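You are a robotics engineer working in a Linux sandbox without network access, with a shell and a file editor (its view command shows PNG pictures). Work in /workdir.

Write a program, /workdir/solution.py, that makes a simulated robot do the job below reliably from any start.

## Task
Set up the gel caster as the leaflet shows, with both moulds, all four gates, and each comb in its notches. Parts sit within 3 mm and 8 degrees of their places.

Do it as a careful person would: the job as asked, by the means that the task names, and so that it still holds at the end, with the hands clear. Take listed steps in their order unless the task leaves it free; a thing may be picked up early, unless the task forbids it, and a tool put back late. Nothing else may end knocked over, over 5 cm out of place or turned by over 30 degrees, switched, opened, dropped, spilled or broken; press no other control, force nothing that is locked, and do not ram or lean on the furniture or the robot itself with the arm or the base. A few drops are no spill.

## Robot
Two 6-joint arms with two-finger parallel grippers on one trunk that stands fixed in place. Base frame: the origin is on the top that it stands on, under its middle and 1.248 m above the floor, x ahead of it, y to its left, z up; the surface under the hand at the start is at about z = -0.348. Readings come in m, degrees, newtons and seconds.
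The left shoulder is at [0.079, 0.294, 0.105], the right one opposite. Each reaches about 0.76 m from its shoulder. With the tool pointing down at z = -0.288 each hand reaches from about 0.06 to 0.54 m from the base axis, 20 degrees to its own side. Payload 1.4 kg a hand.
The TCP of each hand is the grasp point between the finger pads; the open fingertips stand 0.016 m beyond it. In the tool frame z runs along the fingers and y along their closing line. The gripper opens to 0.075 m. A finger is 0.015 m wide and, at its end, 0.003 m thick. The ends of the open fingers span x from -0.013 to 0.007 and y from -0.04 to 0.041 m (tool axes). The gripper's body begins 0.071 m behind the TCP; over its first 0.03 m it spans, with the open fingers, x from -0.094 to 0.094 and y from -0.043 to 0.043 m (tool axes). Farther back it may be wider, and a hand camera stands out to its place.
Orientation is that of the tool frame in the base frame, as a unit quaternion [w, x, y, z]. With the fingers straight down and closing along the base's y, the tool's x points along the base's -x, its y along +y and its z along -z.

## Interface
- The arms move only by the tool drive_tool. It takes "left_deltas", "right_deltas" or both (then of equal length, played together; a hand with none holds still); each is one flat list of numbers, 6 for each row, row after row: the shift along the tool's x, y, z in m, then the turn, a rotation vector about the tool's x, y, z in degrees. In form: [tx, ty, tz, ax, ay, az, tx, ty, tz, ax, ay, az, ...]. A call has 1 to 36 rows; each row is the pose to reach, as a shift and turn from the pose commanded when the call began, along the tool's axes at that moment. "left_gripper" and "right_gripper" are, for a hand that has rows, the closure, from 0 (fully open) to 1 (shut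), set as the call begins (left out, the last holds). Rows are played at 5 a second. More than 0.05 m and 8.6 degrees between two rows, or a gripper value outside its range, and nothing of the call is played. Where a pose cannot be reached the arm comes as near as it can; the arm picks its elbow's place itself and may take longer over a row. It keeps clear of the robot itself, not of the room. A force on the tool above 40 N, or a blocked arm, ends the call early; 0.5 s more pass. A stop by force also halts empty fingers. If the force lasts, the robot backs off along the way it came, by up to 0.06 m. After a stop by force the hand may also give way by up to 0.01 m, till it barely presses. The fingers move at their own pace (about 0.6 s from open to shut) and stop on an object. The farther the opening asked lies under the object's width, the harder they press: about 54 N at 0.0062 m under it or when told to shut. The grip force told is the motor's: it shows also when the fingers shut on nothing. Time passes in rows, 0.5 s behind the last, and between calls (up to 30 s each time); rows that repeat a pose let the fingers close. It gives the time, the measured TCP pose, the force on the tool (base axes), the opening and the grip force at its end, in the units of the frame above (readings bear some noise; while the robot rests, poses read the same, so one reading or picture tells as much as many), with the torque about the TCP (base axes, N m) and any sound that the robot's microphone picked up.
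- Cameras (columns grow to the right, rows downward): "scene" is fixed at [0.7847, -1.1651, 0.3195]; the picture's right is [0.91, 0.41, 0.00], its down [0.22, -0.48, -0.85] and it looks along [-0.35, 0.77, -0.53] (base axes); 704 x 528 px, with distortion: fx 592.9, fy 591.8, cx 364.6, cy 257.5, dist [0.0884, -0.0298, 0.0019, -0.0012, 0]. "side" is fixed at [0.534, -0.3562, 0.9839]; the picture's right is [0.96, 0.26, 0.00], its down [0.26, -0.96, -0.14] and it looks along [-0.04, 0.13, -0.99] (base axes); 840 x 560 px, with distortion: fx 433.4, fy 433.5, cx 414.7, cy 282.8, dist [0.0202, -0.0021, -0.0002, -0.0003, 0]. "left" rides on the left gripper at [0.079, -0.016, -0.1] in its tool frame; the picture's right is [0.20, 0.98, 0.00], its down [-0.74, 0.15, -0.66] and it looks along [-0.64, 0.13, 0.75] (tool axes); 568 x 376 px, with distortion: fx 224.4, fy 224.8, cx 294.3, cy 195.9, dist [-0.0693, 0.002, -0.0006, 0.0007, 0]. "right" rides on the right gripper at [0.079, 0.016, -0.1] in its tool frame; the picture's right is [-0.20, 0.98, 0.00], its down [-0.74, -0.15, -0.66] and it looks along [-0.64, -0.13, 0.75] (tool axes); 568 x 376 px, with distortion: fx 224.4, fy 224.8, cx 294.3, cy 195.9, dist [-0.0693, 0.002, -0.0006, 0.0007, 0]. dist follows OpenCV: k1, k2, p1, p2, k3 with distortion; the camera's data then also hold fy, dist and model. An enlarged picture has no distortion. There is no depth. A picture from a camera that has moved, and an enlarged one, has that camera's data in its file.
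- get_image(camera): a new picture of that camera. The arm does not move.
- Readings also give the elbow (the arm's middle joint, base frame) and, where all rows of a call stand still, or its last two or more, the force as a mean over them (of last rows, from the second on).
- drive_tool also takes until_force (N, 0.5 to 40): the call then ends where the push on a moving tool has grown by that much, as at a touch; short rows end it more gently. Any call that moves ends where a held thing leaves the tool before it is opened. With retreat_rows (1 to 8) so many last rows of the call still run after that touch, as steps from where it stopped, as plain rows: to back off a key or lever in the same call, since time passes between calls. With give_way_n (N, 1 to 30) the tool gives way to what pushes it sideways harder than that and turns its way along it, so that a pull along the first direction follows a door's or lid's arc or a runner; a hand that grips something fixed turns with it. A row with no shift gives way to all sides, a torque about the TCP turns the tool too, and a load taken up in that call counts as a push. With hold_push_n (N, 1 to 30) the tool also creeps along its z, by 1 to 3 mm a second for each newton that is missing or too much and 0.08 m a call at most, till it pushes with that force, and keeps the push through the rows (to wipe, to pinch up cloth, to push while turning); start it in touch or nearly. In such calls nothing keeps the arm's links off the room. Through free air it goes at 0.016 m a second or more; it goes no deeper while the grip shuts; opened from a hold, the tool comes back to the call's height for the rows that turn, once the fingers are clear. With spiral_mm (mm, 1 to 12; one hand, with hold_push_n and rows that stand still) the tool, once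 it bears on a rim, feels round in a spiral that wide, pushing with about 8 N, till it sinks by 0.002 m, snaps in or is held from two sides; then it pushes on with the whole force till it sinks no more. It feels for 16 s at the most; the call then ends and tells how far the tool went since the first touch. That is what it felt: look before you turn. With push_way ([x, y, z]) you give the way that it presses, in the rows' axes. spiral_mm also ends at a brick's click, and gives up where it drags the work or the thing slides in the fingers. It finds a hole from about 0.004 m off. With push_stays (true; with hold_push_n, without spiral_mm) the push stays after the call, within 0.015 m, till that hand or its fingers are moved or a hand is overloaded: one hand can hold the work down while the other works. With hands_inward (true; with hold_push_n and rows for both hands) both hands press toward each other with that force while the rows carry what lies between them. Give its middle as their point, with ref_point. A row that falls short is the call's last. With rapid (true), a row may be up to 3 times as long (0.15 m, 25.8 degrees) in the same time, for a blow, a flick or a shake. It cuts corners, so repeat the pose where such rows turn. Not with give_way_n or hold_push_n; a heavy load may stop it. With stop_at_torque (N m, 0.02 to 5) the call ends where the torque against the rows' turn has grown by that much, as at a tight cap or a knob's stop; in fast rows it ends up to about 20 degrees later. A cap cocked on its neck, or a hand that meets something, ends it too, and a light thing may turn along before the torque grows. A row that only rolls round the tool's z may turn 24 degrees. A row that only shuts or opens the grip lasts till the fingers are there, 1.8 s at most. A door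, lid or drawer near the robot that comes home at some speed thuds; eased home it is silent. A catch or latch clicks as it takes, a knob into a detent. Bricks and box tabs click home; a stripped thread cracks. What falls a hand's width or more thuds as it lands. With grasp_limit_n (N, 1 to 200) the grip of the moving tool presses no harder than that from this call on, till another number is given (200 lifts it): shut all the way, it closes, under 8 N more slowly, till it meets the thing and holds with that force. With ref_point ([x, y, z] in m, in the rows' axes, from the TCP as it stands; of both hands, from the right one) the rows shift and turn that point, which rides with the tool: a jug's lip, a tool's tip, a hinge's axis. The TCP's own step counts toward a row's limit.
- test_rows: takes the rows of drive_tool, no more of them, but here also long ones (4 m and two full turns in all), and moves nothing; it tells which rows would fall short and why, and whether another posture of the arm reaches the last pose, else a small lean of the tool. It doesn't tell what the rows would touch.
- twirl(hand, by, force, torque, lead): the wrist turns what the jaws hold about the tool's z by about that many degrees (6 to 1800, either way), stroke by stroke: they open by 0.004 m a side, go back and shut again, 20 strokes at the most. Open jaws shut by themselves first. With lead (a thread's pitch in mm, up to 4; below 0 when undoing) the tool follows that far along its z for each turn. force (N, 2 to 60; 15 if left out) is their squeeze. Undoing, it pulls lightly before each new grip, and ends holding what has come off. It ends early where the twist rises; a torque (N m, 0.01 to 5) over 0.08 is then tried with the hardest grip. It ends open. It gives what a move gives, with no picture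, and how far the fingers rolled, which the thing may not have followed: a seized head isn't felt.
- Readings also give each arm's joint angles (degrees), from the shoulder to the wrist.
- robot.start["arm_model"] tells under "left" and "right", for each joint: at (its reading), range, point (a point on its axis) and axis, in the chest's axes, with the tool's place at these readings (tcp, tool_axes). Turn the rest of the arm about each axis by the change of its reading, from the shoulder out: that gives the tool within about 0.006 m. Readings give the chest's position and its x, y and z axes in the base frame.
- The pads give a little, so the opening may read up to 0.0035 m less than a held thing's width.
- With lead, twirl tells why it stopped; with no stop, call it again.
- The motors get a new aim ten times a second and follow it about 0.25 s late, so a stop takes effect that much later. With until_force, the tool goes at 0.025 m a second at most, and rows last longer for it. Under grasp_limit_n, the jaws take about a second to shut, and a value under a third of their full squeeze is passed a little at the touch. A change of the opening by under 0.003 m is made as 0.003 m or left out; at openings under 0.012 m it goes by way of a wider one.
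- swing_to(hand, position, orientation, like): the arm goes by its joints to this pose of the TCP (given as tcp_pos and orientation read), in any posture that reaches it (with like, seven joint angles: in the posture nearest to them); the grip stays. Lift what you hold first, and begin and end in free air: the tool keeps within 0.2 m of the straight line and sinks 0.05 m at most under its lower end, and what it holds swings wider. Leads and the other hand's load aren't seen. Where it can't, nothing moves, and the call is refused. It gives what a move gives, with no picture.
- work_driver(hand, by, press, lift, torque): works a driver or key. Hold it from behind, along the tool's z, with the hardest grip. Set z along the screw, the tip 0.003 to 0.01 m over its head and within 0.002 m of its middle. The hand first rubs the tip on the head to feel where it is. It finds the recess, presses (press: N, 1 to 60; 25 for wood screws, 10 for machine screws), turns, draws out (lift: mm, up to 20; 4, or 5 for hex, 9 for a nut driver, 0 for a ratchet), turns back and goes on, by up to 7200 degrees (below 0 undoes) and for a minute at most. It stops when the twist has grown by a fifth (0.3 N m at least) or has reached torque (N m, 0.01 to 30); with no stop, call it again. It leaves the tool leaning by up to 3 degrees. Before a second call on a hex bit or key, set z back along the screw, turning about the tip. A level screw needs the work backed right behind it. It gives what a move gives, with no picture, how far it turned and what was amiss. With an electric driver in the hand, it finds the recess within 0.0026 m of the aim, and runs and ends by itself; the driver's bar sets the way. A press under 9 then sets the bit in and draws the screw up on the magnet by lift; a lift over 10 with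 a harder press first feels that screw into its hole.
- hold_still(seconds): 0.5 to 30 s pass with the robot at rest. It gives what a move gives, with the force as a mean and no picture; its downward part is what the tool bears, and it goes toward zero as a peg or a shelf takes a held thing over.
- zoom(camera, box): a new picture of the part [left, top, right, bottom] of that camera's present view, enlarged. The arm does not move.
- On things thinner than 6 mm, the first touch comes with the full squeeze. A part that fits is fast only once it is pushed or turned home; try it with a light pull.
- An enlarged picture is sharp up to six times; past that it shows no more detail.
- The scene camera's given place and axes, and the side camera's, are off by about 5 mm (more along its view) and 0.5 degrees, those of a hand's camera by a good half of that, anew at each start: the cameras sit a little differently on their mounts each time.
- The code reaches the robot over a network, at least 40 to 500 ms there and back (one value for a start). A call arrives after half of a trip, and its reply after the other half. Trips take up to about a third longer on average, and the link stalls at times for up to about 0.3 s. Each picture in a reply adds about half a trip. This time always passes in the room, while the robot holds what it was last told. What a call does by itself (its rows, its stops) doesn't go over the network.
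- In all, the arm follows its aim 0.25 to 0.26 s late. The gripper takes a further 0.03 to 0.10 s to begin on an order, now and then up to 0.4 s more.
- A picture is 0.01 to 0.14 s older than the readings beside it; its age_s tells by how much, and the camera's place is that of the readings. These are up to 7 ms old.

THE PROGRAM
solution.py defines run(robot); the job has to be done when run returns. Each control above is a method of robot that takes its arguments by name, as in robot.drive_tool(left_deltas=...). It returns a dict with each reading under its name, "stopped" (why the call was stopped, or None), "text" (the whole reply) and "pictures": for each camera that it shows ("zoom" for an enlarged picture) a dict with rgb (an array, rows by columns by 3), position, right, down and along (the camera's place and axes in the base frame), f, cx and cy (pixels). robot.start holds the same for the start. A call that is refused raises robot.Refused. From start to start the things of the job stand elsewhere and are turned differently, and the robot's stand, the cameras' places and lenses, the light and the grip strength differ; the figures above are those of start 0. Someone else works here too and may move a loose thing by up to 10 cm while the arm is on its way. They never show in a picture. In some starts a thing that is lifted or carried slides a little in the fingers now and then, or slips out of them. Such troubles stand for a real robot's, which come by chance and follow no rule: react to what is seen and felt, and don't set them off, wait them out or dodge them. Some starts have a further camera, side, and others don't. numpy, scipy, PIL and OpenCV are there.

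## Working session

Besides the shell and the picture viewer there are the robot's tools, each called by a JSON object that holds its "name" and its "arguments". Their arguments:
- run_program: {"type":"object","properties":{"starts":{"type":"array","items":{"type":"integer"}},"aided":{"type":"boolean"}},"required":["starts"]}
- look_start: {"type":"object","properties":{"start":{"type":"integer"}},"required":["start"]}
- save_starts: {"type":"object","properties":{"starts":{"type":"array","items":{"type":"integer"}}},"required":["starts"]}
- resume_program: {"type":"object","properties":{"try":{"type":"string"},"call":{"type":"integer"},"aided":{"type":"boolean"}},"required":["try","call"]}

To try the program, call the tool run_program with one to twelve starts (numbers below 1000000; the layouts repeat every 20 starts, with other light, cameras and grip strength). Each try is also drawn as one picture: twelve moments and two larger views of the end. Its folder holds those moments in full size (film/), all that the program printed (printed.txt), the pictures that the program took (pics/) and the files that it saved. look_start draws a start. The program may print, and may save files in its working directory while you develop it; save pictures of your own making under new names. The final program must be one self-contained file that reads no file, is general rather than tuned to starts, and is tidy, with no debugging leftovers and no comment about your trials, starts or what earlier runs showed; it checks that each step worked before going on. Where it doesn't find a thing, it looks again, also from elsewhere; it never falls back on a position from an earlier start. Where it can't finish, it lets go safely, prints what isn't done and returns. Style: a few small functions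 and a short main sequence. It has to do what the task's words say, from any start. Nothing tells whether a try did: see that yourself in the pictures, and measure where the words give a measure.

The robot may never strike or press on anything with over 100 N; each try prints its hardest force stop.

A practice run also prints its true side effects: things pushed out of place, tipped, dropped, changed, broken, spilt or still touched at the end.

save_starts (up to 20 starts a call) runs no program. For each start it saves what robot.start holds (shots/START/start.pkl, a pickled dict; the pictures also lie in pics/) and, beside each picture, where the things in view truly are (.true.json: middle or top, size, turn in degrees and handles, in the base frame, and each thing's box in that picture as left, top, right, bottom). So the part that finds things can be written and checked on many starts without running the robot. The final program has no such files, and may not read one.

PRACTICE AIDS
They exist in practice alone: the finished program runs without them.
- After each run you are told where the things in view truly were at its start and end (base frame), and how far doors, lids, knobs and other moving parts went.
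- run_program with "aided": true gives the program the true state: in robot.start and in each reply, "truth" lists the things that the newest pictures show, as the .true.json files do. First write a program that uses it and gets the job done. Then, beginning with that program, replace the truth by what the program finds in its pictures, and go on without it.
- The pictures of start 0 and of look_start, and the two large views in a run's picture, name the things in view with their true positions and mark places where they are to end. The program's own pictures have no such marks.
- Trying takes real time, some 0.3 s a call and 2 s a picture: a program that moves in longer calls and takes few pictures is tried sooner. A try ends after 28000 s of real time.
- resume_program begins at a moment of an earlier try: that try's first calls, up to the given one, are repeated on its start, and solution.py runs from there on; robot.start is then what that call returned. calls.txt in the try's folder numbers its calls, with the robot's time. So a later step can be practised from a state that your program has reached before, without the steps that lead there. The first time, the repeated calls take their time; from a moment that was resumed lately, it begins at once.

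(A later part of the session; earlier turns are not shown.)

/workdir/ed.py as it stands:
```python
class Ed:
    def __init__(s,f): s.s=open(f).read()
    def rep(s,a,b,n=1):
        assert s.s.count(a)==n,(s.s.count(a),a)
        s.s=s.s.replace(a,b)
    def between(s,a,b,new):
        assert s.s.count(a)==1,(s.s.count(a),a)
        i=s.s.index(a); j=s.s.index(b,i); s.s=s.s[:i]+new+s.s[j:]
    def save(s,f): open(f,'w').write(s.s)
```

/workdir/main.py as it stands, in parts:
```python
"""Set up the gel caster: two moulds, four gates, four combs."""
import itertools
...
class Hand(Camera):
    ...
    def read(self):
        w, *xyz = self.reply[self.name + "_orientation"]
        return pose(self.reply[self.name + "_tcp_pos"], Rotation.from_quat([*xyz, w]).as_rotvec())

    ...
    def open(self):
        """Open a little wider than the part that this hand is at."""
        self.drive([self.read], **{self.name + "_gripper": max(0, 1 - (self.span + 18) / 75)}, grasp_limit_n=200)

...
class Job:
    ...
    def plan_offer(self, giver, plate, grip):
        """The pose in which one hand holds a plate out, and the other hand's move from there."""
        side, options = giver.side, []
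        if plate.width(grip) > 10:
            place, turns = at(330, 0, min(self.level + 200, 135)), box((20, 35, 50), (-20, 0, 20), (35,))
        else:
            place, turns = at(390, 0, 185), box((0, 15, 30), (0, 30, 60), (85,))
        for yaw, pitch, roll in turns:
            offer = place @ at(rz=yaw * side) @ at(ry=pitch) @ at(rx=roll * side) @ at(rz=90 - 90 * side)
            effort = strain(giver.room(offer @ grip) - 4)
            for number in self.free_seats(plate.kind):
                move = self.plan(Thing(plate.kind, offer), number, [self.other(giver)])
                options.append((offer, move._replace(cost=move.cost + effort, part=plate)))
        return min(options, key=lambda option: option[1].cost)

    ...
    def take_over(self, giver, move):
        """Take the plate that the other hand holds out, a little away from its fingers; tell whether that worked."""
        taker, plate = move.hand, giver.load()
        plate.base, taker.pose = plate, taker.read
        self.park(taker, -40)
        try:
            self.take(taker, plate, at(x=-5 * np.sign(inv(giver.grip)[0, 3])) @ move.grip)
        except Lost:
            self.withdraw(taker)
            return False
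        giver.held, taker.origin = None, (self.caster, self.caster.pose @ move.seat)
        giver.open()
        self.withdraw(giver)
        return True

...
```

```bash
cd /workdir && sed -i 's/at(390, 0, 185)/at(375, 0, 185)/; s/at(x=-5 \* np.sign/at(x=-8 * np.sign/' main.py && cp main.py main_r7.py && grep -n "^SEATS\|^KIT" main.py && sed -n '/    def release(self/,$p' main.py
```

```text
817:SEATS = [("mould", at(x, 0, 14)) for x in both(BAY)]
818:SEATS += [("gate", at(x, y, 17)) for x in both(BAY) for y in both(53.5)]
819:SEATS += [("coarse comb", at(-BAY, 32, 36)), ("fine comb", at(-BAY, 0, 36)),
821:KIT = [("caster", [], 0), ("gate rack", ["gate"] * 4, 11), ("comb rack", ["coarse comb", "fine comb"] * 2, 23),
    def release(self, hand, base, where):
        """Open, rise, and find the part that was held: it should stand at a pose in a base."""
        part, hand.held = hand.load(), None
        last, part.base, part.pose = part.pose, base, where
        hand.open()
        hand.step(raised(hand.pose, max(0, 30 + (where @ inv(hand.grip) - hand.pose)[2, 3] / MM)), 8)
        for again in (False, True):
            if again:
                self.travel(hand, raised(part.pose @ inv(hand.grip), 55))
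            view = hand.picture(hand.AHEAD)
            if hand.orient(view, self.group(base), again) > MATCH and self.measure(hand, view, part):
                return
        part.base, part.pose = part, last
        raise Lost(part)

    def withdraw(self, hand):
        hand.step(hand.pose @ at(z=-60), 10)
        self.park(hand, -40)

    def take_over(self, giver, move):
        """Take the plate that the other hand holds out, a little away from its fingers; tell whether that worked."""
        taker, plate = move.hand, giver.load()
        plate.base, taker.pose = plate, taker.read
        self.park(taker, -40)
        try:
            self.take(taker, plate, at(x=-8 * np.sign(inv(giver.grip)[0, 3])) @ move.grip)
        except Lost:
            self.withdraw(taker)
            return False
        giver.held, taker.origin = None, (self.caster, self.caster.pose @ move.seat)
        giver.open()
        self.withdraw(giver)
        return True

    def hand_over(self, move):
        """Lift a fallen plate any way and let the other hand take it the right way; give that hand's move."""
        _, giver, plate, grip, _, _ = move
        offer, onward = self.plan_offer(giver, plate, grip)
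        with suppress(Dropped):
            self.pick(giver, plate, grip)
            for _ in range(3):
                self.travel(giver, offer @ inv(giver.grip))
                giver.gauge_swing()
                giver.step(offer @ inv(giver.grip))
                if self.take_over(giver, onward):
                    return onward
            self.put_back(giver)
        plate.base, plate.pose, giver.held = plate, giver.pose @ giver.grip, None
        raise Lost(plate)

    def carry(self, move):
        """Make one move and check it. A part that slips is looked for at the nearer end of its way."""
        _, hand, part, grip, number, seat = move
        try:
            if not hand.held:
                self.pick(hand, part, grip)
            self.place(hand, seat)
            ends = []
        except Dropped:
            ends = [hand.origin]
        ends.append((self.caster, self.caster.pose @ seat))
        self.release(hand, *min(ends, key=lambda end: norm(gap(end[1], hand.load().pose)[:2])))
        if (abs(gap(self.caster.pose @ seat, part.pose)) < SEATED).all():
            self.seated[number] = part

    def find_again(self, hand, base):
        """Rise over where a base was, and search for it."""
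        if base.stray:
            return self.find_stray(base)
        x, y, _ = base.pose[:3, 3] / MM
        self.travel(hand, at(np.clip(x, 310, 340), y, min(self.level + 180, 130), ry=175))
        self.find(self.group(base))
        if base.pose[2, 2] < 0.5:
            raise Trouble(f"a {base.kind} lies on its side")

    def fill(self, stage):
        """Put in all the parts of one kind."""
        move = None
        for _ in range(16):
            if not move or not move.hand.held:
                move = self.choose(stage)
            try:
                if move.seat is None:
                    move = self.hand_over(move)
                self.carry(move)
            except Lost as lost:
                self.find_again(move.hand, *lost.args)
            if not self.free_seats(stage):
                return
        raise Trouble(f"the {stage}s keep going astray")

    def put_back(self, hand):
        """Set down what the hand still holds where it came from."""
        if not hand.held:
            return
        (base, where), part = hand.origin, hand.held
        self.travel(hand, raised(where @ inv(hand.grip), 40))
        if base is not part:
            slot = inv(base.pose) @ where
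            for lift in (30, 20):
                with suppress(Lost):
                    self.look(hand, base, arriving=lift > 20)
                where = base.pose @ slot
                hand.ease(raised(where @ inv(hand.grip), lift))
        hand.lower(where @ inv(hand.grip))
        hand.held = None
        hand.open()


def run(robot):
    job = Job(robot)
    try:
        job.survey()
        for stage in ("mould", "gate", "comb"):
            job.fill(stage)
    except (Trouble, robot.Refused) as trouble:
        print(f"Stopped: {trouble}.")
    for step, hand in itertools.product((job.put_back, job.park), job.hands):
        with suppress(Trouble, robot.Refused):
            step(hand)
    missing = [SEATS[n][0] for n in job.free_seats("")]
    print("Not in place: " + ", ".join(missing) if missing else "The gel caster is set up.")
```

```bash
cd /workdir && python3 - <<'E'
from ed import Ed
e=Ed('main.py')
e.rep('''"""Set up the gel caster: two moulds, four gates, four combs."""''','''"""Set up the gel caster as its leaflet shows: two moulds, then four gates, then four combs.

Things are found by fitting their edges to pictures. A hand's camera guides each pick and each
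insertion, and every part is measured in its seat before the next one is fetched.
"""''')
e.rep('''SEATS = [("mould"''','''# The leaflet's arrangement, in the caster's frame.
SEATS = [("mould"''')
e.save('main.py')
import ast,re
s=open('main.py').read(); t=ast.parse(s)
names=[n.name for n in ast.walk(t) if isinstance(n,(ast.FunctionDef,ast.ClassDef))]
print('unused',[n for n in names if len(re.findall(r'\b'+n+r'\b',s))<2])
print('longest',sorted(((n.end_lineno-n.lineno+1,n.name) for n in ast.walk(t) if isinstance(n,ast.FunctionDef)),reverse=True)[:6],len(s.split('\n')))
E
awk 'length>120' main.py; cp main.py main_v10.py; cp main.py solution.py; python3 -c "import solution"
```

```text
unused ['run']
longest [(22, 'fit'), (21, '__init__'), (20, 'confirm'), (19, 'straddle'), (19, 'plan_stray'), (19, 'choose')] 1309
```

{"name": "run_program", "arguments": {"starts": [8000,647,7013,513,9000,9002,9004,9006,9008,9009,9011,9019]}}

```text
start 8000: the program ran to its end; ended at 712 s after 441 calls; force stops 1, the hardest at 41 N; side effects: none; picture: runs/044_start8000/film.png
truly, at the start (base frame, m): gel mould middle [0.353, -0.155, -0.329], turned 90.0 degrees; casting gate middle [0.409, -0.28, -0.316], turned 90.0 degrees; coarse comb middle [0.409, 0.36, -0.315], turned 90.0 degrees; casting gate middle [0.365, -0.28, -0.316], turned 90.0 degrees; fine comb middle [0.365, 0.36, -0.315], turned 90.0 degrees; gel mould middle [0.353, 0.235, -0.329], turned 90.0 degrees; casting gate middle [0.321, -0.28, -0.316], turned 90.0 degrees; fine comb middle [0.277, 0.36, -0.315], turned 90.0 degrees; casting gate middle [0.277, -0.28, -0.316], turned 90.0 degrees; coarse comb middle [0.321, 0.36, -0.315], turned 90.0 degrees; foil cap middle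 [0.035, -0.225, -0.182], turned -85.0 degrees
truly, at the end (base frame, m): gel mould middle [0.354, -0.017, -0.315], turned 90.0 degrees; casting gate middle [0.407, -0.016, -0.31], turned 90.0 degrees; coarse comb middle [0.354, 0.096, -0.302], turned 90.0 degrees; casting gate middle [0.299, -0.017, -0.31], turned 90.0 degrees; fine comb middle [0.354, -0.015, -0.302], turned 90.0 degrees; gel mould middle [0.353, 0.096, -0.315], turned 90.0 degrees; casting gate middle [0.3, 0.097, -0.31], turned 90.0 degrees; fine comb middle [0.321, 0.097, -0.302], turned 90.0 degrees; casting gate middle [0.407, 0.097, -0.31], turned 90.0 degrees; coarse comb middle [0.322, -0.016, -0.302], turned 90.0 degrees; foil cap middle [0.035, -0.225, -0.182], turned -85.0 degrees; remote control middle [-0.02, -0.515, 0.01], turned -98.0 degrees; comb holder middle [0.345, 0.36, -0.328], turned 90.0 degrees; gate holder middle [0.341, -0.281, -0.334], turned 90.0 degrees
truly, parts that move: film box flap turns from 0 (shut) to 120 (open) degrees: 16 at the start, 16 to 16 on the way, 16 at the end
The gel caster is set up.

start 647: the program ran to its end; ended at 514 s after 368 calls; force stops 0; side effects: none; picture: runs/044_start647/film.png
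truly, at the start (base frame, m): gel mould middle [0.353, -0.155, -0.329], turned 90.0 degrees; casting gate middle [0.409, -0.28, -0.316], turned 90.0 degrees; coarse comb middle [0.409, 0.36, -0.315], turned 90.0 degrees; casting gate middle [0.365, -0.28, -0.316], turned 90.0 degrees; fine comb middle [0.365, 0.36, -0.315], turned 90.0 degrees; gel mould middle [0.353, 0.235, -0.329], turned 90.0 degrees; casting gate middle [0.321, -0.28, -0.316], turned 90.0 degrees; fine comb middle [0.277, 0.36, -0.315], turned 90.0 degrees; casting gate middle [0.277, -0.28, -0.316], turned 90.0 degrees; coarse comb middle [0.321, 0.36, -0.315], turned 90.0 degrees; foil cap middle [0.035, -0.225, -0.182], turned -85.0 degrees
truly, at the end (base frame, m): gel mould middle [0.354, -0.016, -0.315], turned 90.0 degrees; casting gate middle [0.407, -0.015, -0.31], turned 90.0 degrees; coarse comb middle [0.353, 0.097, -0.302], turned 90.0 degrees; casting gate middle [0.299, -0.016, -0.31], turned 90.0 degrees; fine comb middle [0.322, 0.096, -0.302], turned 90.0 degrees; gel mould middle [0.353, 0.096, -0.315], turned 90.0 degrees; casting gate middle [0.3, 0.097, -0.31], turned 90.0 degrees; fine comb middle [0.354, -0.015, -0.302], turned 90.0 degrees; casting gate middle [0.407, 0.097, -0.31], turned 90.0 degrees; coarse comb middle [0.322, -0.015, -0.302], turned 90.0 degrees; foil cap middle [0.035, -0.225, -0.182], turned -85.0 degrees; remote control middle [-0.02, -0.515, 0.01], turned -98.0 degrees; comb holder middle [0.342, 0.36, -0.328], turned 90.0 degrees; gate holder middle [0.344, -0.28, -0.334], turned 90.0 degrees
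truly, parts that move: film box flap turns from 0 (shut) to 120 (open) degrees: 16 at the start, 16 to 16 on the way, 16 at the end; rear unit fourth drawer slides from 0 (shut) to 300 (open) mm: 0 at the start, 0 to 0 on the way, 0 at the end
The gel caster is set up.

start 7013: the program ran to its end; ended at 721 s after 373 calls; force stops 0; side effects: none; picture: runs/044_start7013/film.png
truly, at the start (base frame, m): gel mould middle [0.353, -0.155, -0.329], turned 90.0 degrees; casting gate middle [0.409, -0.28, -0.316], turned 90.0 degrees; coarse comb middle [0.409, 0.36, -0.315], turned 90.0 degrees; casting gate middle [0.365, -0.28, -0.316], turned 90.0 degrees; fine comb middle [0.365, 0.36, -0.315], turned 90.0 degrees; gel mould middle [0.353, 0.235, -0.329], turned 90.0 degrees; casting gate middle [0.321, -0.28, -0.316], turned 90.0 degrees; fine comb middle [0.277, 0.36, -0.315], turned 90.0 degrees; casting gate middle [0.277, -0.28, -0.316], turned 90.0 degrees; coarse comb middle [0.321, 0.36, -0.315], turned 90.0 degrees; foil cap middle [0.035, -0.225, -0.182], turned -85.0 degrees
truly, at the end (base frame, m): gel mould middle [0.353, -0.016, -0.315], turned 90.0 degrees; casting gate middle [0.407, -0.017, -0.31], turned 90.0 degrees; coarse comb middle [0.354, 0.096, -0.302], turned 90.0 degrees; casting gate middle [0.299, -0.017, -0.31], turned 90.0 degrees; fine comb middle [0.353, -0.016, -0.302], turned 90.0 degrees; gel mould middle [0.354, 0.096, -0.315], turned 90.0 degrees; casting gate middle [0.3, 0.096, -0.31], turned 90.0 degrees; fine comb middle [0.321, 0.097, -0.302], turned 90.0 degrees; casting gate middle [0.407, 0.096, -0.31], turned 90.0 degrees; coarse comb middle [0.321, -0.016, -0.302], turned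 90.0 degrees; foil cap middle [0.035, -0.225, -0.182], turned -85.0 degrees; remote control middle [-0.02, -0.515, 0.01], turned -98.0 degrees; comb holder middle [0.341, 0.36, -0.328], turned 90.0 degrees; gate holder middle [0.345, -0.28, -0.334], turned 90.0 degrees
truly, parts that move: film box flap turns from 0 (shut) to 120 (open) degrees: 16 at the start, 16 to 16 on the way, 16 at the end
The gel caster is set up.

start 513: the program ran to its end; ended at 608 s after 349 calls; force stops 0; side effects: none; picture: runs/044_start513/film.png
truly, at the start (base frame, m): gel mould middle [0.353, -0.155, -0.329], turned 90.0 degrees; casting gate middle [0.409, -0.28, -0.316], turned 90.0 degrees; coarse comb middle [0.409, 0.36, -0.315], turned 90.0 degrees; casting gate middle [0.365, -0.28, -0.316], turned 90.0 degrees; fine comb middle [0.365, 0.36, -0.315], turned 90.0 degrees; gel mould middle [0.353, 0.235, -0.329], turned 90.0 degrees; casting gate middle [0.321, -0.28, -0.316], turned 90.0 degrees; fine comb middle [0.277, 0.36, -0.315], turned 90.0 degrees; casting gate middle [0.277, -0.28, -0.316], turned 90.0 degrees; coarse comb middle [0.321, 0.36, -0.315], turned 90.0 degrees; foil cap middle [0.035, -0.225, -0.182], turned -85.0 degrees
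truly, at the end (base frame, m): gel mould middle [0.353, -0.016, -0.315], turned 90.0 degrees; casting gate middle [0.406, -0.016, -0.31], turned 90.0 degrees; coarse comb middle [0.354, 0.096, -0.302], turned 90.0 degrees; casting gate middle [0.299, -0.016, -0.31], turned 90.0 degrees; fine comb middle [0.354, -0.015, -0.302], turned 90.0 degrees; gel mould middle [0.353, 0.095, -0.315], turned 90.0 degrees; casting gate middle [0.3, 0.097, -0.31], turned 90.0 degrees; fine comb middle [0.321, 0.096, -0.302], turned 90.0 degrees; casting gate middle [0.407, 0.096, -0.31], turned 90.0 degrees; coarse comb middle [0.321, -0.015, -0.302], turned 90.0 degrees; foil cap middle [0.035, -0.225, -0.182], turned -85.0 degrees; remote control middle [-0.02, -0.515, 0.01], turned -98.0 degrees; gate holder middle [0.347, -0.281, -0.334], turned 90.0 degrees; comb holder middle [0.342, 0.36, -0.328], turned 90.0 degrees
truly, parts that move: film box flap turns from 0 (shut) to 120 (open) degrees: 16 at the start, 16 to 16 on the way, 16 at the end
The gel caster is set up.

start 9000: the program ran to its end; ended at 568 s after 355 calls; force stops 0; side effects: none; picture: runs/044_start9000/film.png
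truly, at the start (base frame, m): gel mould middle [0.353, -0.155, -0.329], turned 90.0 degrees; casting gate middle [0.409, -0.28, -0.316], turned 90.0 degrees; coarse comb middle [0.409, 0.36, -0.315], turned 90.0 degrees; casting gate middle [0.365, -0.28, -0.316], turned 90.0 degrees; fine comb middle [0.365, 0.36, -0.315], turned 90.0 degrees; gel mould middle [0.353, 0.235, -0.329], turned 90.0 degrees; casting gate middle [0.321, -0.28, -0.316], turned 90.0 degrees; fine comb middle [0.277, 0.36, -0.315], turned 90.0 degrees; casting gate middle [0.277, -0.28, -0.316], turned 90.0 degrees; coarse comb middle [0.321, 0.36, -0.315], turned 90.0 degrees; foil cap middle [0.035, -0.225, -0.182], turned -85.0 degrees
truly, at the end (base frame, m): gel mould middle [0.353, -0.016, -0.315], turned 90.0 degrees; casting gate middle [0.406, -0.017, -0.31], turned 90.0 degrees; coarse comb middle [0.353, 0.096, -0.302], turned 90.0 degrees; casting gate middle [0.3, -0.017, -0.31], turned 90.0 degrees; fine comb middle [0.353, -0.016, -0.302], turned 90.0 degrees; gel mould middle [0.353, 0.096, -0.315], turned 90.0 degrees; casting gate middle [0.3, 0.097, -0.31], turned 90.0 degrees; fine comb middle [0.321, 0.097, -0.302], turned 90.0 degrees; casting gate middle [0.407, 0.096, -0.31], turned 90.0 degrees; coarse comb middle [0.321, -0.016, -0.302], turned 90.0 degrees; foil cap middle [0.035, -0.225, -0.182], turned -85.0 degrees; remote control middle [-0.02, -0.515, 0.01], turned -98.0 degrees; comb holder middle [0.342, 0.36, -0.328], turned 90.0 degrees; gate holder middle [0.346, -0.28, -0.334], turned 90.0 degrees
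truly, parts that move: film box flap turns from 0 (shut) to 120 (open) degrees: 16 at the start, 16 to 16 on the way, 16 at the end
The gel caster is set up.

start 9002: the program ran to its end; ended at 661 s after 375 calls; force stops 0; side effects: none; picture: runs/044_start9002/film.png
truly, at the start (base frame, m): gel mould middle [0.353, -0.105, -0.329], turned 90.0 degrees; casting gate middle [0.409, -0.23, -0.316], turned 90.0 degrees; coarse comb middle [0.409, 0.41, -0.315], turned 90.0 degrees; casting gate middle [0.365, -0.23, -0.316], turned 90.0 degrees; fine comb middle [0.365, 0.41, -0.315], turned 90.0 degrees; gel mould middle [0.353, 0.285, -0.329], turned 90.0 degrees; casting gate middle [0.321, -0.23, -0.316], turned 90.0 degrees; fine comb middle [0.277, 0.41, -0.315], turned 90.0 degrees; casting gate middle [0.277, -0.23, -0.316], turned 90.0 degrees; coarse comb middle [0.321, 0.41, -0.315], turned 90.0 degrees; foil cap middle [0.035, -0.175, -0.182], turned -85.0 degrees
truly, at the end (base frame, m): gel mould middle [0.354, 0.034, -0.315], turned 90.0 degrees; casting gate middle [0.407, 0.147, -0.31], turned 90.0 degrees; coarse comb middle [0.322, 0.034, -0.302], turned 90.0 degrees; casting gate middle [0.407, 0.034, -0.31], turned 90.0 degrees; fine comb middle [0.354, 0.035, -0.302], turned 91.0 degrees; gel mould middle [0.354, 0.146, -0.315], turned 90.0 degrees; casting gate middle [0.3, 0.035, -0.31], turned 90.0 degrees; fine comb middle [0.322, 0.147, -0.302], turned 90.0 degrees; casting gate middle [0.3, 0.147, -0.31], turned 90.0 degrees; coarse comb middle [0.354, 0.147, -0.302], turned 90.0 degrees; foil cap middle [0.035, -0.175, -0.182], turned -85.0 degrees; remote control middle [-0.02, -0.465, 0.01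], turned -98.0 degrees; comb holder middle [0.341, 0.41, -0.328], turned 90.0 degrees; gate holder middle [0.344, -0.231, -0.334], turned 90.0 degrees
truly, parts that move: rear unit fourth drawer slides from 0 (shut) to 300 (open) mm: 0 at the start, 0 to 0 on the way, 0 at the end; film box flap turns from 0 (shut) to 120 (open) degrees: 16 at the start, 16 to 16 on the way, 16 at the end
The gel caster is set up.

start 9004: the program ran to its end; ended at 731 s after 416 calls; force stops 0; side effects: none; picture: runs/044_start9004/film.png
truly, at the start (base frame, m): gel mould middle [0.297, 0.105, 0.019], turned -90.0 degrees; casting gate middle [0.241, 0.23, 0.032], turned -90.0 degrees; coarse comb middle [0.241, -0.41, 0.033], turned -90.0 degrees; casting gate middle [0.285, 0.23, 0.032], turned -90.0 degrees; fine comb middle [0.285, -0.41, 0.033], turned -90.0 degrees; gel mould middle [0.297, -0.285, 0.019], turned -90.0 degrees; casting gate middle [0.329, 0.23, 0.032], turned -90.0 degrees; fine comb middle [0.373, -0.41, 0.033], turned -90.0 degrees; casting gate middle [0.373, 0.23, 0.032], turned -90.0 degrees; coarse comb middle [0.329, -0.41, 0.033], turned -90.0 degrees; gate holder middle [0.307, 0.23, 0.014], turned -90.0 degrees; comb holder middle [0.307, -0.41, 0.02], turned -90.0 degrees; gel caster middle [0.288, -0.09, 0.023], turned -90.0 degrees; gel kit tray middle [0.307, -0.09, 0.006], turned -90.0 degrees; leaflet middle [0.26, 0.607, 0.133], turned -68.0 degrees; foil cap middle [0.615, 0.175, 0.166], turned 95.0 degrees
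truly, at the end (base frame, m): gel mould middle [0.298, -0.034, 0.033], turned -90.0 degrees; casting gate middle [0.243, -0.145, 0.038], turned -90.0 degrees; coarse comb middle [0.297, -0.147, 0.046], turned -90.0 degrees; casting gate middle [0.244, -0.034, 0.038], turned -90.0 degrees; fine comb middle [0.297, -0.035, 0.046], turned -90.0 degrees; gel mould middle [0.297, -0.146, 0.033], turned -90.0 degrees; casting gate middle [0.351, -0.033, 0.038], turned -90.0 degrees; fine comb middle [0.329, -0.147, 0.046], turned -90.0 degrees; casting gate middle [0.351, -0.147, 0.038], turned -90.0 degrees; coarse comb middle [0.329, -0.034, 0.046], turned -90.0 degrees; comb holder middle [0.314, -0.41, 0.02], turned -90.0 degrees; gate holder middle [0.312, 0.23, 0.014], turned -90.0 degrees; foil cap middle [0.615, 0.175, 0.166], turned 95.0 degrees; conical flask middle [0.615, 0.175, 0.088], turned 95.0 degrees; gel caster middle [0.288, -0.09, 0.023], turned -90.0 degrees; gel kit tray middle [0.307, -0.09, 0.006], turned -90.0 degrees
truly, parts that move: film box flap turns from 0 (shut) to 120 (open) degrees: 16 at the start, 16 to 16 on the way, 16 at the end; rear unit fourth drawer slides from 0 (shut) to 300 (open) mm: 0 at the start, 0 to 0 on the way, 0 at the end
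The gel caster is set up.

start 9006: the program ran to its end; ended at 629 s after 392 calls; force stops 0; side effects: none; picture: runs/044_start9006/film.png
truly, at the start (base frame, m): gel mould middle [0.353, -0.255, -0.329], turned 90.0 degrees; casting gate middle [0.409, -0.38, -0.316], turned 90.0 degrees; coarse comb middle [0.409, 0.26, -0.315], turned 90.0 degrees; casting gate middle [0.365, -0.38, -0.316], turned 90.0 degrees; fine comb middle [0.365, 0.26, -0.315], turned 90.0 degrees; gel mould middle [0.353, 0.135, -0.329], turned 90.0 degrees; casting gate middle [0.321, -0.38, -0.316], turned 90.0 degrees; fine comb middle [0.277, 0.26, -0.315], turned 90.0 degrees; casting gate middle [0.277, -0.38, -0.316], turned 90.0 degrees; coarse comb middle [0.321, 0.26, -0.315], turned 90.0 degrees
truly, at the end (base frame, m): gel mould middle [0.353, -0.116, -0.315], turned 90.0 degrees; casting gate middle [0.407, -0.116, -0.31], turned 90.0 degrees; coarse comb middle [0.354, -0.004, -0.302], turned 90.0 degrees; casting gate middle [0.407, -0.003, -0.31], turned 90.0 degrees; fine comb middle [0.322, -0.003, -0.302], turned 90.0 degrees; gel mould middle [0.354, -0.005, -0.315], turned 90.0 degrees; casting gate middle [0.3, -0.116, -0.31], turned 90.0 degrees; fine comb middle [0.353, -0.118, -0.302], turned 90.0 degrees; casting gate middle [0.3, -0.004, -0.31], turned 90.0 degrees; coarse comb middle [0.321, -0.117, -0.302], turned 90.0 degrees; remote control middle [-0.02, -0.615, 0.01], turned -98.0 degrees; comb holder middle [0.343, 0.26, -0.328], turned 90.0 degrees; gate holder middle [0.343, -0.38, -0.334], turned 90.0 degrees
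truly, parts that move: film box flap turns from 0 (shut) to 120 (open) degrees: 16 at the start, 16 to 16 on the way, 16 at the end; rear unit fourth drawer slides from 0 (shut) to 300 (open) mm: 0 at the start, 0 to 0 on the way, 0 at the end
The gel caster is set up.

start 9008: the program ran to its end; ended at 567 s after 360 calls; force stops 0; side effects: none; picture: runs/044_start9008/film.png
truly, at the start (base frame, m): gel mould middle [0.403, -0.205, -0.329], turned 90.0 degrees; casting gate middle [0.459, -0.33, -0.316], turned 90.0 degrees; coarse comb middle [0.459, 0.31, -0.315], turned 90.0 degrees; casting gate middle [0.415, -0.33, -0.316], turned 90.0 degrees; fine comb middle [0.415, 0.31, -0.315], turned 90.0 degrees; gel mould middle [0.403, 0.185, -0.329], turned 90.0 degrees; casting gate middle [0.371, -0.33, -0.316], turned 90.0 degrees; fine comb middle [0.327, 0.31, -0.315], turned 90.0 degrees; casting gate middle [0.327, -0.33, -0.316], turned 90.0 degrees; coarse comb middle [0.371, 0.31, -0.315], turned 90.0 degrees; foil cap middle [0.085, -0.275, -0.182], turned -85.0 degrees; film box flap middle [0.006, 0.182, -0.211], turned to 16.0 degrees (shut 0.0, open 120.0)
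truly, at the end (base frame, m): gel mould middle [0.403, -0.066, -0.315], turned 90.0 degrees; casting gate middle [0.457, -0.066, -0.31], turned 90.0 degrees; coarse comb middle [0.404, 0.046, -0.302], turned 90.0 degrees; casting gate middle [0.349, -0.066, -0.31], turned 90.0 degrees; fine comb middle [0.372, 0.046, -0.302], turned 90.0 degrees; gel mould middle [0.403, 0.046, -0.315], turned 90.0 degrees; casting gate middle [0.456, 0.045, -0.31], turned 90.0 degrees; fine comb middle [0.403, -0.067, -0.302], turned 90.0 degrees; casting gate middle [0.35, 0.047, -0.31], turned 90.0 degrees; coarse comb middle [0.371, -0.066, -0.302], turned 90.0 degrees; foil cap middle [0.085, -0.275, -0.182], turned -85.0 degrees; remote control middle [0.03, -0.565, 0.01], turned -98.0 degrees; comb holder middle [0.39, 0.31, -0.328], turned 90.0 degrees; gate holder middle [0.399, -0.33, -0.334], turned 90.0 degrees
truly, parts that move: film box flap turns from 0 (shut) to 120 (open) degrees: 16 at the start, 16 to 16 on the way, 16 at the end; spray bottle trigger turns from 0 (shut) to 22 (open) degrees: -0 at the start, -0 to -0 on the way, -0 at the end; rear unit fourth drawer slides from 0 (shut) to 300 (open) mm: 0 at the start, 0 to 0 on the way, 0 at the end
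The gel caster is set up.

start 9009: the program ran to its end; ended at 605 s after 401 calls; force stops 0; side effects: none; picture: runs/044_start9009/film.png
truly, at the start (base frame, m): gel mould middle [0.297, 0.205, 0.019], turned -90.0 degrees; casting gate middle [0.241, 0.33, 0.032], turned -90.0 degrees; coarse comb middle [0.241, -0.31, 0.033], turned -90.0 degrees; casting gate middle [0.285, 0.33, 0.032], turned -90.0 degrees; fine comb middle [0.285, -0.31, 0.033], turned -90.0 degrees; gel mould middle [0.297, -0.185, 0.019], turned -90.0 degrees; casting gate middle [0.329, 0.33, 0.032], turned -90.0 degrees; fine comb middle [0.373, -0.31, 0.033], turned -90.0 degrees; casting gate middle [0.373, 0.33, 0.032], turned -90.0 degrees; coarse comb middle [0.329, -0.31, 0.033], turned -90.0 degrees; comb holder middle [0.307, -0.31, 0.02], turned -90.0 degrees; gate holder middle [0.307, 0.33, 0.014], turned -90.0 degrees; foil cap middle [0.615, 0.275, 0.166], turned 95.0 degrees; gel caster middle [0.288, 0.01, 0.023], turned -90.0 degrees; gel kit tray middle [0.307, 0.01, 0.006], turned -90.0 degrees; conical flask middle [0.615, 0.275, 0.088], turned 95.0 degrees
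truly, at the end (base frame, m): gel mould middle [0.297, 0.066, 0.033], turned -90.0 degrees; casting gate middle [0.35, 0.067, 0.038], turned -90.0 degrees; coarse comb middle [0.297, -0.046, 0.046], turned -90.0 degrees; casting gate middle [0.244, 0.067, 0.038], turned -90.0 degrees; fine comb middle [0.297, 0.066, 0.046], turned -90.0 degrees; gel mould middle [0.297, -0.046, 0.033], turned -90.0 degrees; casting gate middle [0.243, -0.045, 0.038], turned -90.0 degrees; fine comb middle [0.329, -0.048, 0.046], turned 90.0 degrees; casting gate middle [0.35, -0.045, 0.038], turned -90.0 degrees; coarse comb middle [0.329, 0.066, 0.046], turned -90.0 degrees; comb holder middle [0.315, -0.31, 0.02], turned -90.0 degrees; gate holder middle [0.311, 0.33, 0.014], turned -90.0 degrees; foil cap middle [0.615, 0.275, 0.166], turned 95.0 degrees; conical flask middle [0.615, 0.275, 0.088], turned 95.0 degrees; gel caster middle [0.288, 0.01, 0.023], turned -90.0 degrees; gel kit tray middle [0.307, 0.01, 0.006], turned -90.0 degrees
truly, parts that move: film box flap turns from 0 (shut) to 120 (open) degrees: 16 at the start, 16 to 16 on the way, 16 at the end; rear unit fourth drawer slides from 0 (shut) to 300 (open) mm: 0 at the start, 0 to 0 on the way, 0 at the end
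The gel caster is set up.

start 9011: the program ran to its end; ended at 565 s after 403 calls; force stops 0; side effects: none; picture: runs/044_start9011/film.png
truly, at the start (base frame, m): gel mould middle [0.403, -0.155, -0.329], turned 90.0 degrees; casting gate middle [0.459, -0.28, -0.316], turned 90.0 degrees; coarse comb middle [0.459, 0.36, -0.315], turned 90.0 degrees; casting gate middle [0.415, -0.28, -0.316], turned 90.0 degrees; fine comb middle [0.415, 0.36, -0.315], turned 90.0 degrees; gel mould middle [0.403, 0.235, -0.329], turned 90.0 degrees; casting gate middle [0.371, -0.28, -0.316], turned 90.0 degrees; fine comb middle [0.327, 0.36, -0.315], turned 90.0 degrees; casting gate middle [0.327, -0.28, -0.316], turned 90.0 degrees; coarse comb middle [0.371, 0.36, -0.315], turned 90.0 degrees; foil cap middle [0.085, -0.225, -0.182], turned -85.0 degrees
truly, at the end (base frame, m): gel mould middle [0.403, -0.016, -0.315], turned 90.0 degrees; casting gate middle [0.456, -0.017, -0.31], turned 90.0 degrees; coarse comb middle [0.404, 0.097, -0.302], turned 90.0 degrees; casting gate middle [0.457, 0.096, -0.31], turned 90.0 degrees; fine comb middle [0.372, 0.097, -0.302], turned 90.0 degrees; gel mould middle [0.403, 0.096, -0.315], turned 90.0 degrees; casting gate middle [0.349, -0.016, -0.31], turned 90.0 degrees; fine comb middle [0.403, -0.016, -0.302], turned 90.0 degrees; casting gate middle [0.35, 0.096, -0.31], turned 90.0 degrees; coarse comb middle [0.371, -0.016, -0.302], turned 90.0 degrees; foil cap middle [0.085, -0.225, -0.182], turned -85.0 degrees; remote control middle [0.03, -0.515, 0.01], turned -98.0 degrees; comb holder middle [0.393, 0.36, -0.328], turned 90.0 degrees; gate holder middle [0.396, -0.28, -0.334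], turned 89.0 degrees
truly, parts that move: film box flap turns from 0 (shut) to 120 (open) degrees: 16 at the start, 16 to 16 on the way, 16 at the end; rear unit fourth drawer slides from 0 (shut) to 300 (open) mm: 0 at the start, 0 to 0 on the way, 0 at the end
The gel caster is set up.

start 9019: the program ran to its end; ended at 555 s after 350 calls; force stops 0; side effects: none; picture: runs/044_start9019/film.png
truly, at the start (base frame, m): gel mould middle [0.297, 0.205, 0.019], turned -90.0 degrees; casting gate middle [0.241, 0.33, 0.032], turned -90.0 degrees; coarse comb middle [0.241, -0.31, 0.033], turned -90.0 degrees; casting gate middle [0.285, 0.33, 0.032], turned -90.0 degrees; fine comb middle [0.285, -0.31, 0.033], turned -90.0 degrees; gel mould middle [0.297, -0.185, 0.019], turned -90.0 degrees; casting gate middle [0.329, 0.33, 0.032], turned -90.0 degrees; fine comb middle [0.373, -0.31, 0.033], turned -90.0 degrees; casting gate middle [0.373, 0.33, 0.032], turned -90.0 degrees; coarse comb middle [0.329, -0.31, 0.033], turned -90.0 degrees; comb holder middle [0.307, -0.31, 0.02], turned -90.0 degrees; gate holder middle [0.307, 0.33, 0.014], turned -90.0 degrees; foil cap middle [0.615, 0.275, 0.166], turned 95.0 degrees; gel caster middle [0.288, 0.01, 0.023], turned -90.0 degrees; gel kit tray middle [0.307, 0.01, 0.006], turned -90.0 degrees; conical flask middle [0.615, 0.275, 0.088], turned 95.0 degrees
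truly, at the end (base frame, m): gel mould middle [0.297, 0.067, 0.033], turned -90.0 degrees; casting gate middle [0.244, 0.067, 0.038], turned -90.0 degrees; coarse comb middle [0.297, -0.046, 0.046], turned -90.0 degrees; casting gate middle [0.351, 0.067, 0.038], turned -90.0 degrees; fine comb middle [0.329, -0.048, 0.046], turned -90.0 degrees; gel mould middle [0.297, -0.046, 0.033], turned -90.0 degrees; casting gate middle [0.243, -0.045, 0.038], turned -90.0 degrees; fine comb middle [0.297, 0.066, 0.046], turned -91.0 degrees; casting gate middle [0.351, -0.047, 0.038], turned -90.0 degrees; coarse comb middle [0.329, 0.066, 0.046], turned -91.0 degrees; comb holder middle [0.311, -0.31, 0.02], turned -90.0 degrees; gate holder middle [0.311, 0.33, 0.014], turned -90.0 degrees; foil cap middle [0.615, 0.275, 0.166], turned 95.0 degrees; conical flask middle [0.615, 0.275, 0.088], turned 95.0 degrees; gel caster middle [0.288, 0.01, 0.023], turned -90.0 degrees; gel kit tray middle [0.307, 0.01, 0.006], turned -90.0 degrees
truly, parts that move: rear unit fourth drawer slides from 0 (shut) to 300 (open) mm: 0 at the start, 0 to 0 on the way, 0 at the end
The gel caster is set up.
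```

```bash
cd /workdir && cmp solution.py main_v10.py && echo same && wc -l solution.py && ls runs | tail -15 && ls runs | sed 's/.*_start//' | sort -n | uniq | tr '\n' ' '
```

```text
same
1308 solution.py
043_start791
043_start794
043_start799
044_start513
044_start647
044_start7013
044_start8000
044_start9000
044_start9002
044_start9004
044_start9006
044_start9008
044_start9009
044_start9011
044_start9019
0 1 2 4 9 10 15 21 23 24 26 28 29 32 39 44 46 102 104 105 107 108 110 111 113 114 116 117 118 123 124 129 131 139 140 141 142 143 144 145 146 147 200 201 203 205 207 209 210 212 213 215 220 224 226 228 234 239 300 301 302 303 304 305 306 307 308 309 311 314 319 322 326 328 331 333 335 337 338 344 401 404 406 407 408 409 410 412 414 419 420 422 424 449 500 502 503 505 511 513 515 516 517 518 524 539 600 609 620 621 624 626 628 629 630 632 633 639 640 641 642 643 645 647 660 661 662 663 664 666 668 669 680 689 700 702 704 706 709 711 720 722 724 726 728 729 730 731 732 733 740 742 744 746 748 749 751 753 760 762 764 766 768 769 770 771 772 773 780 782 784 786 789 791 794 799 7001 7004 7009 7010 7012 7013 7026 7028 7034 7047 7059 7064 8000 8002 8004 8006 8008 8009 8010 8012 8013 8014 8019 8031 9000 9002 9004 9006 9008 9009 9011 9019 
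```

```bash
cd /workdir && cat runs/044_start8000/printed.txt | tail -40; grep -n -i "stop" runs/044_start8000/calls.txt | head -20; ls runs/044_start8000
```

```text
The gel caster is set up.
calls.txt
film
film.png
pics
printed.txt
solution.py
```

```bash
cd /workdir && cut -c1-170 runs/044_start8000/calls.txt | awk 'NR%12==1' | head -45; ls runs/044_start8000/film
```

```text
1 0.1 s zoom
13 21.9 s zoom
25 31.4 s zoom
37 50.0 s drive_tool
49 69.3 s drive_tool
61 86.2 s drive_tool
73 105.2 s drive_tool
85 120.7 s drive_tool
97 138.3 s zoom
109 163.4 s drive_tool
121 180.1 s zoom
133 195.8 s zoom
145 214.8 s drive_tool
157 232.8 s drive_tool
169 245.8 s zoom
181 265.0 s drive_tool
193 281.9 s zoom
205 299.4 s drive_tool
217 316.0 s drive_tool
229 330.8 s zoom
241 354.9 s zoom
253 375.8 s zoom
265 390.7 s zoom
277 409.3 s drive_tool
289 438.2 s drive_tool
301 463.6 s zoom
313 519.6 s drive_tool
325 537.6 s zoom
337 552.7 s zoom
349 570.4 s drive_tool
361 592.3 s drive_tool
373 607.7 s zoom
385 630.6 s zoom
397 649.9 s zoom
409 663.5 s drive_tool
421 680.8 s zoom
433 699.9 s drive_tool
00_0s.png
01_23s.png
02_61s.png
03_86s.png
04_125s.png
05_158s.png
06_225s.png
07_280s.png
08_393s.png
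09_499s.png
10_656s.png
11_712s.png
```

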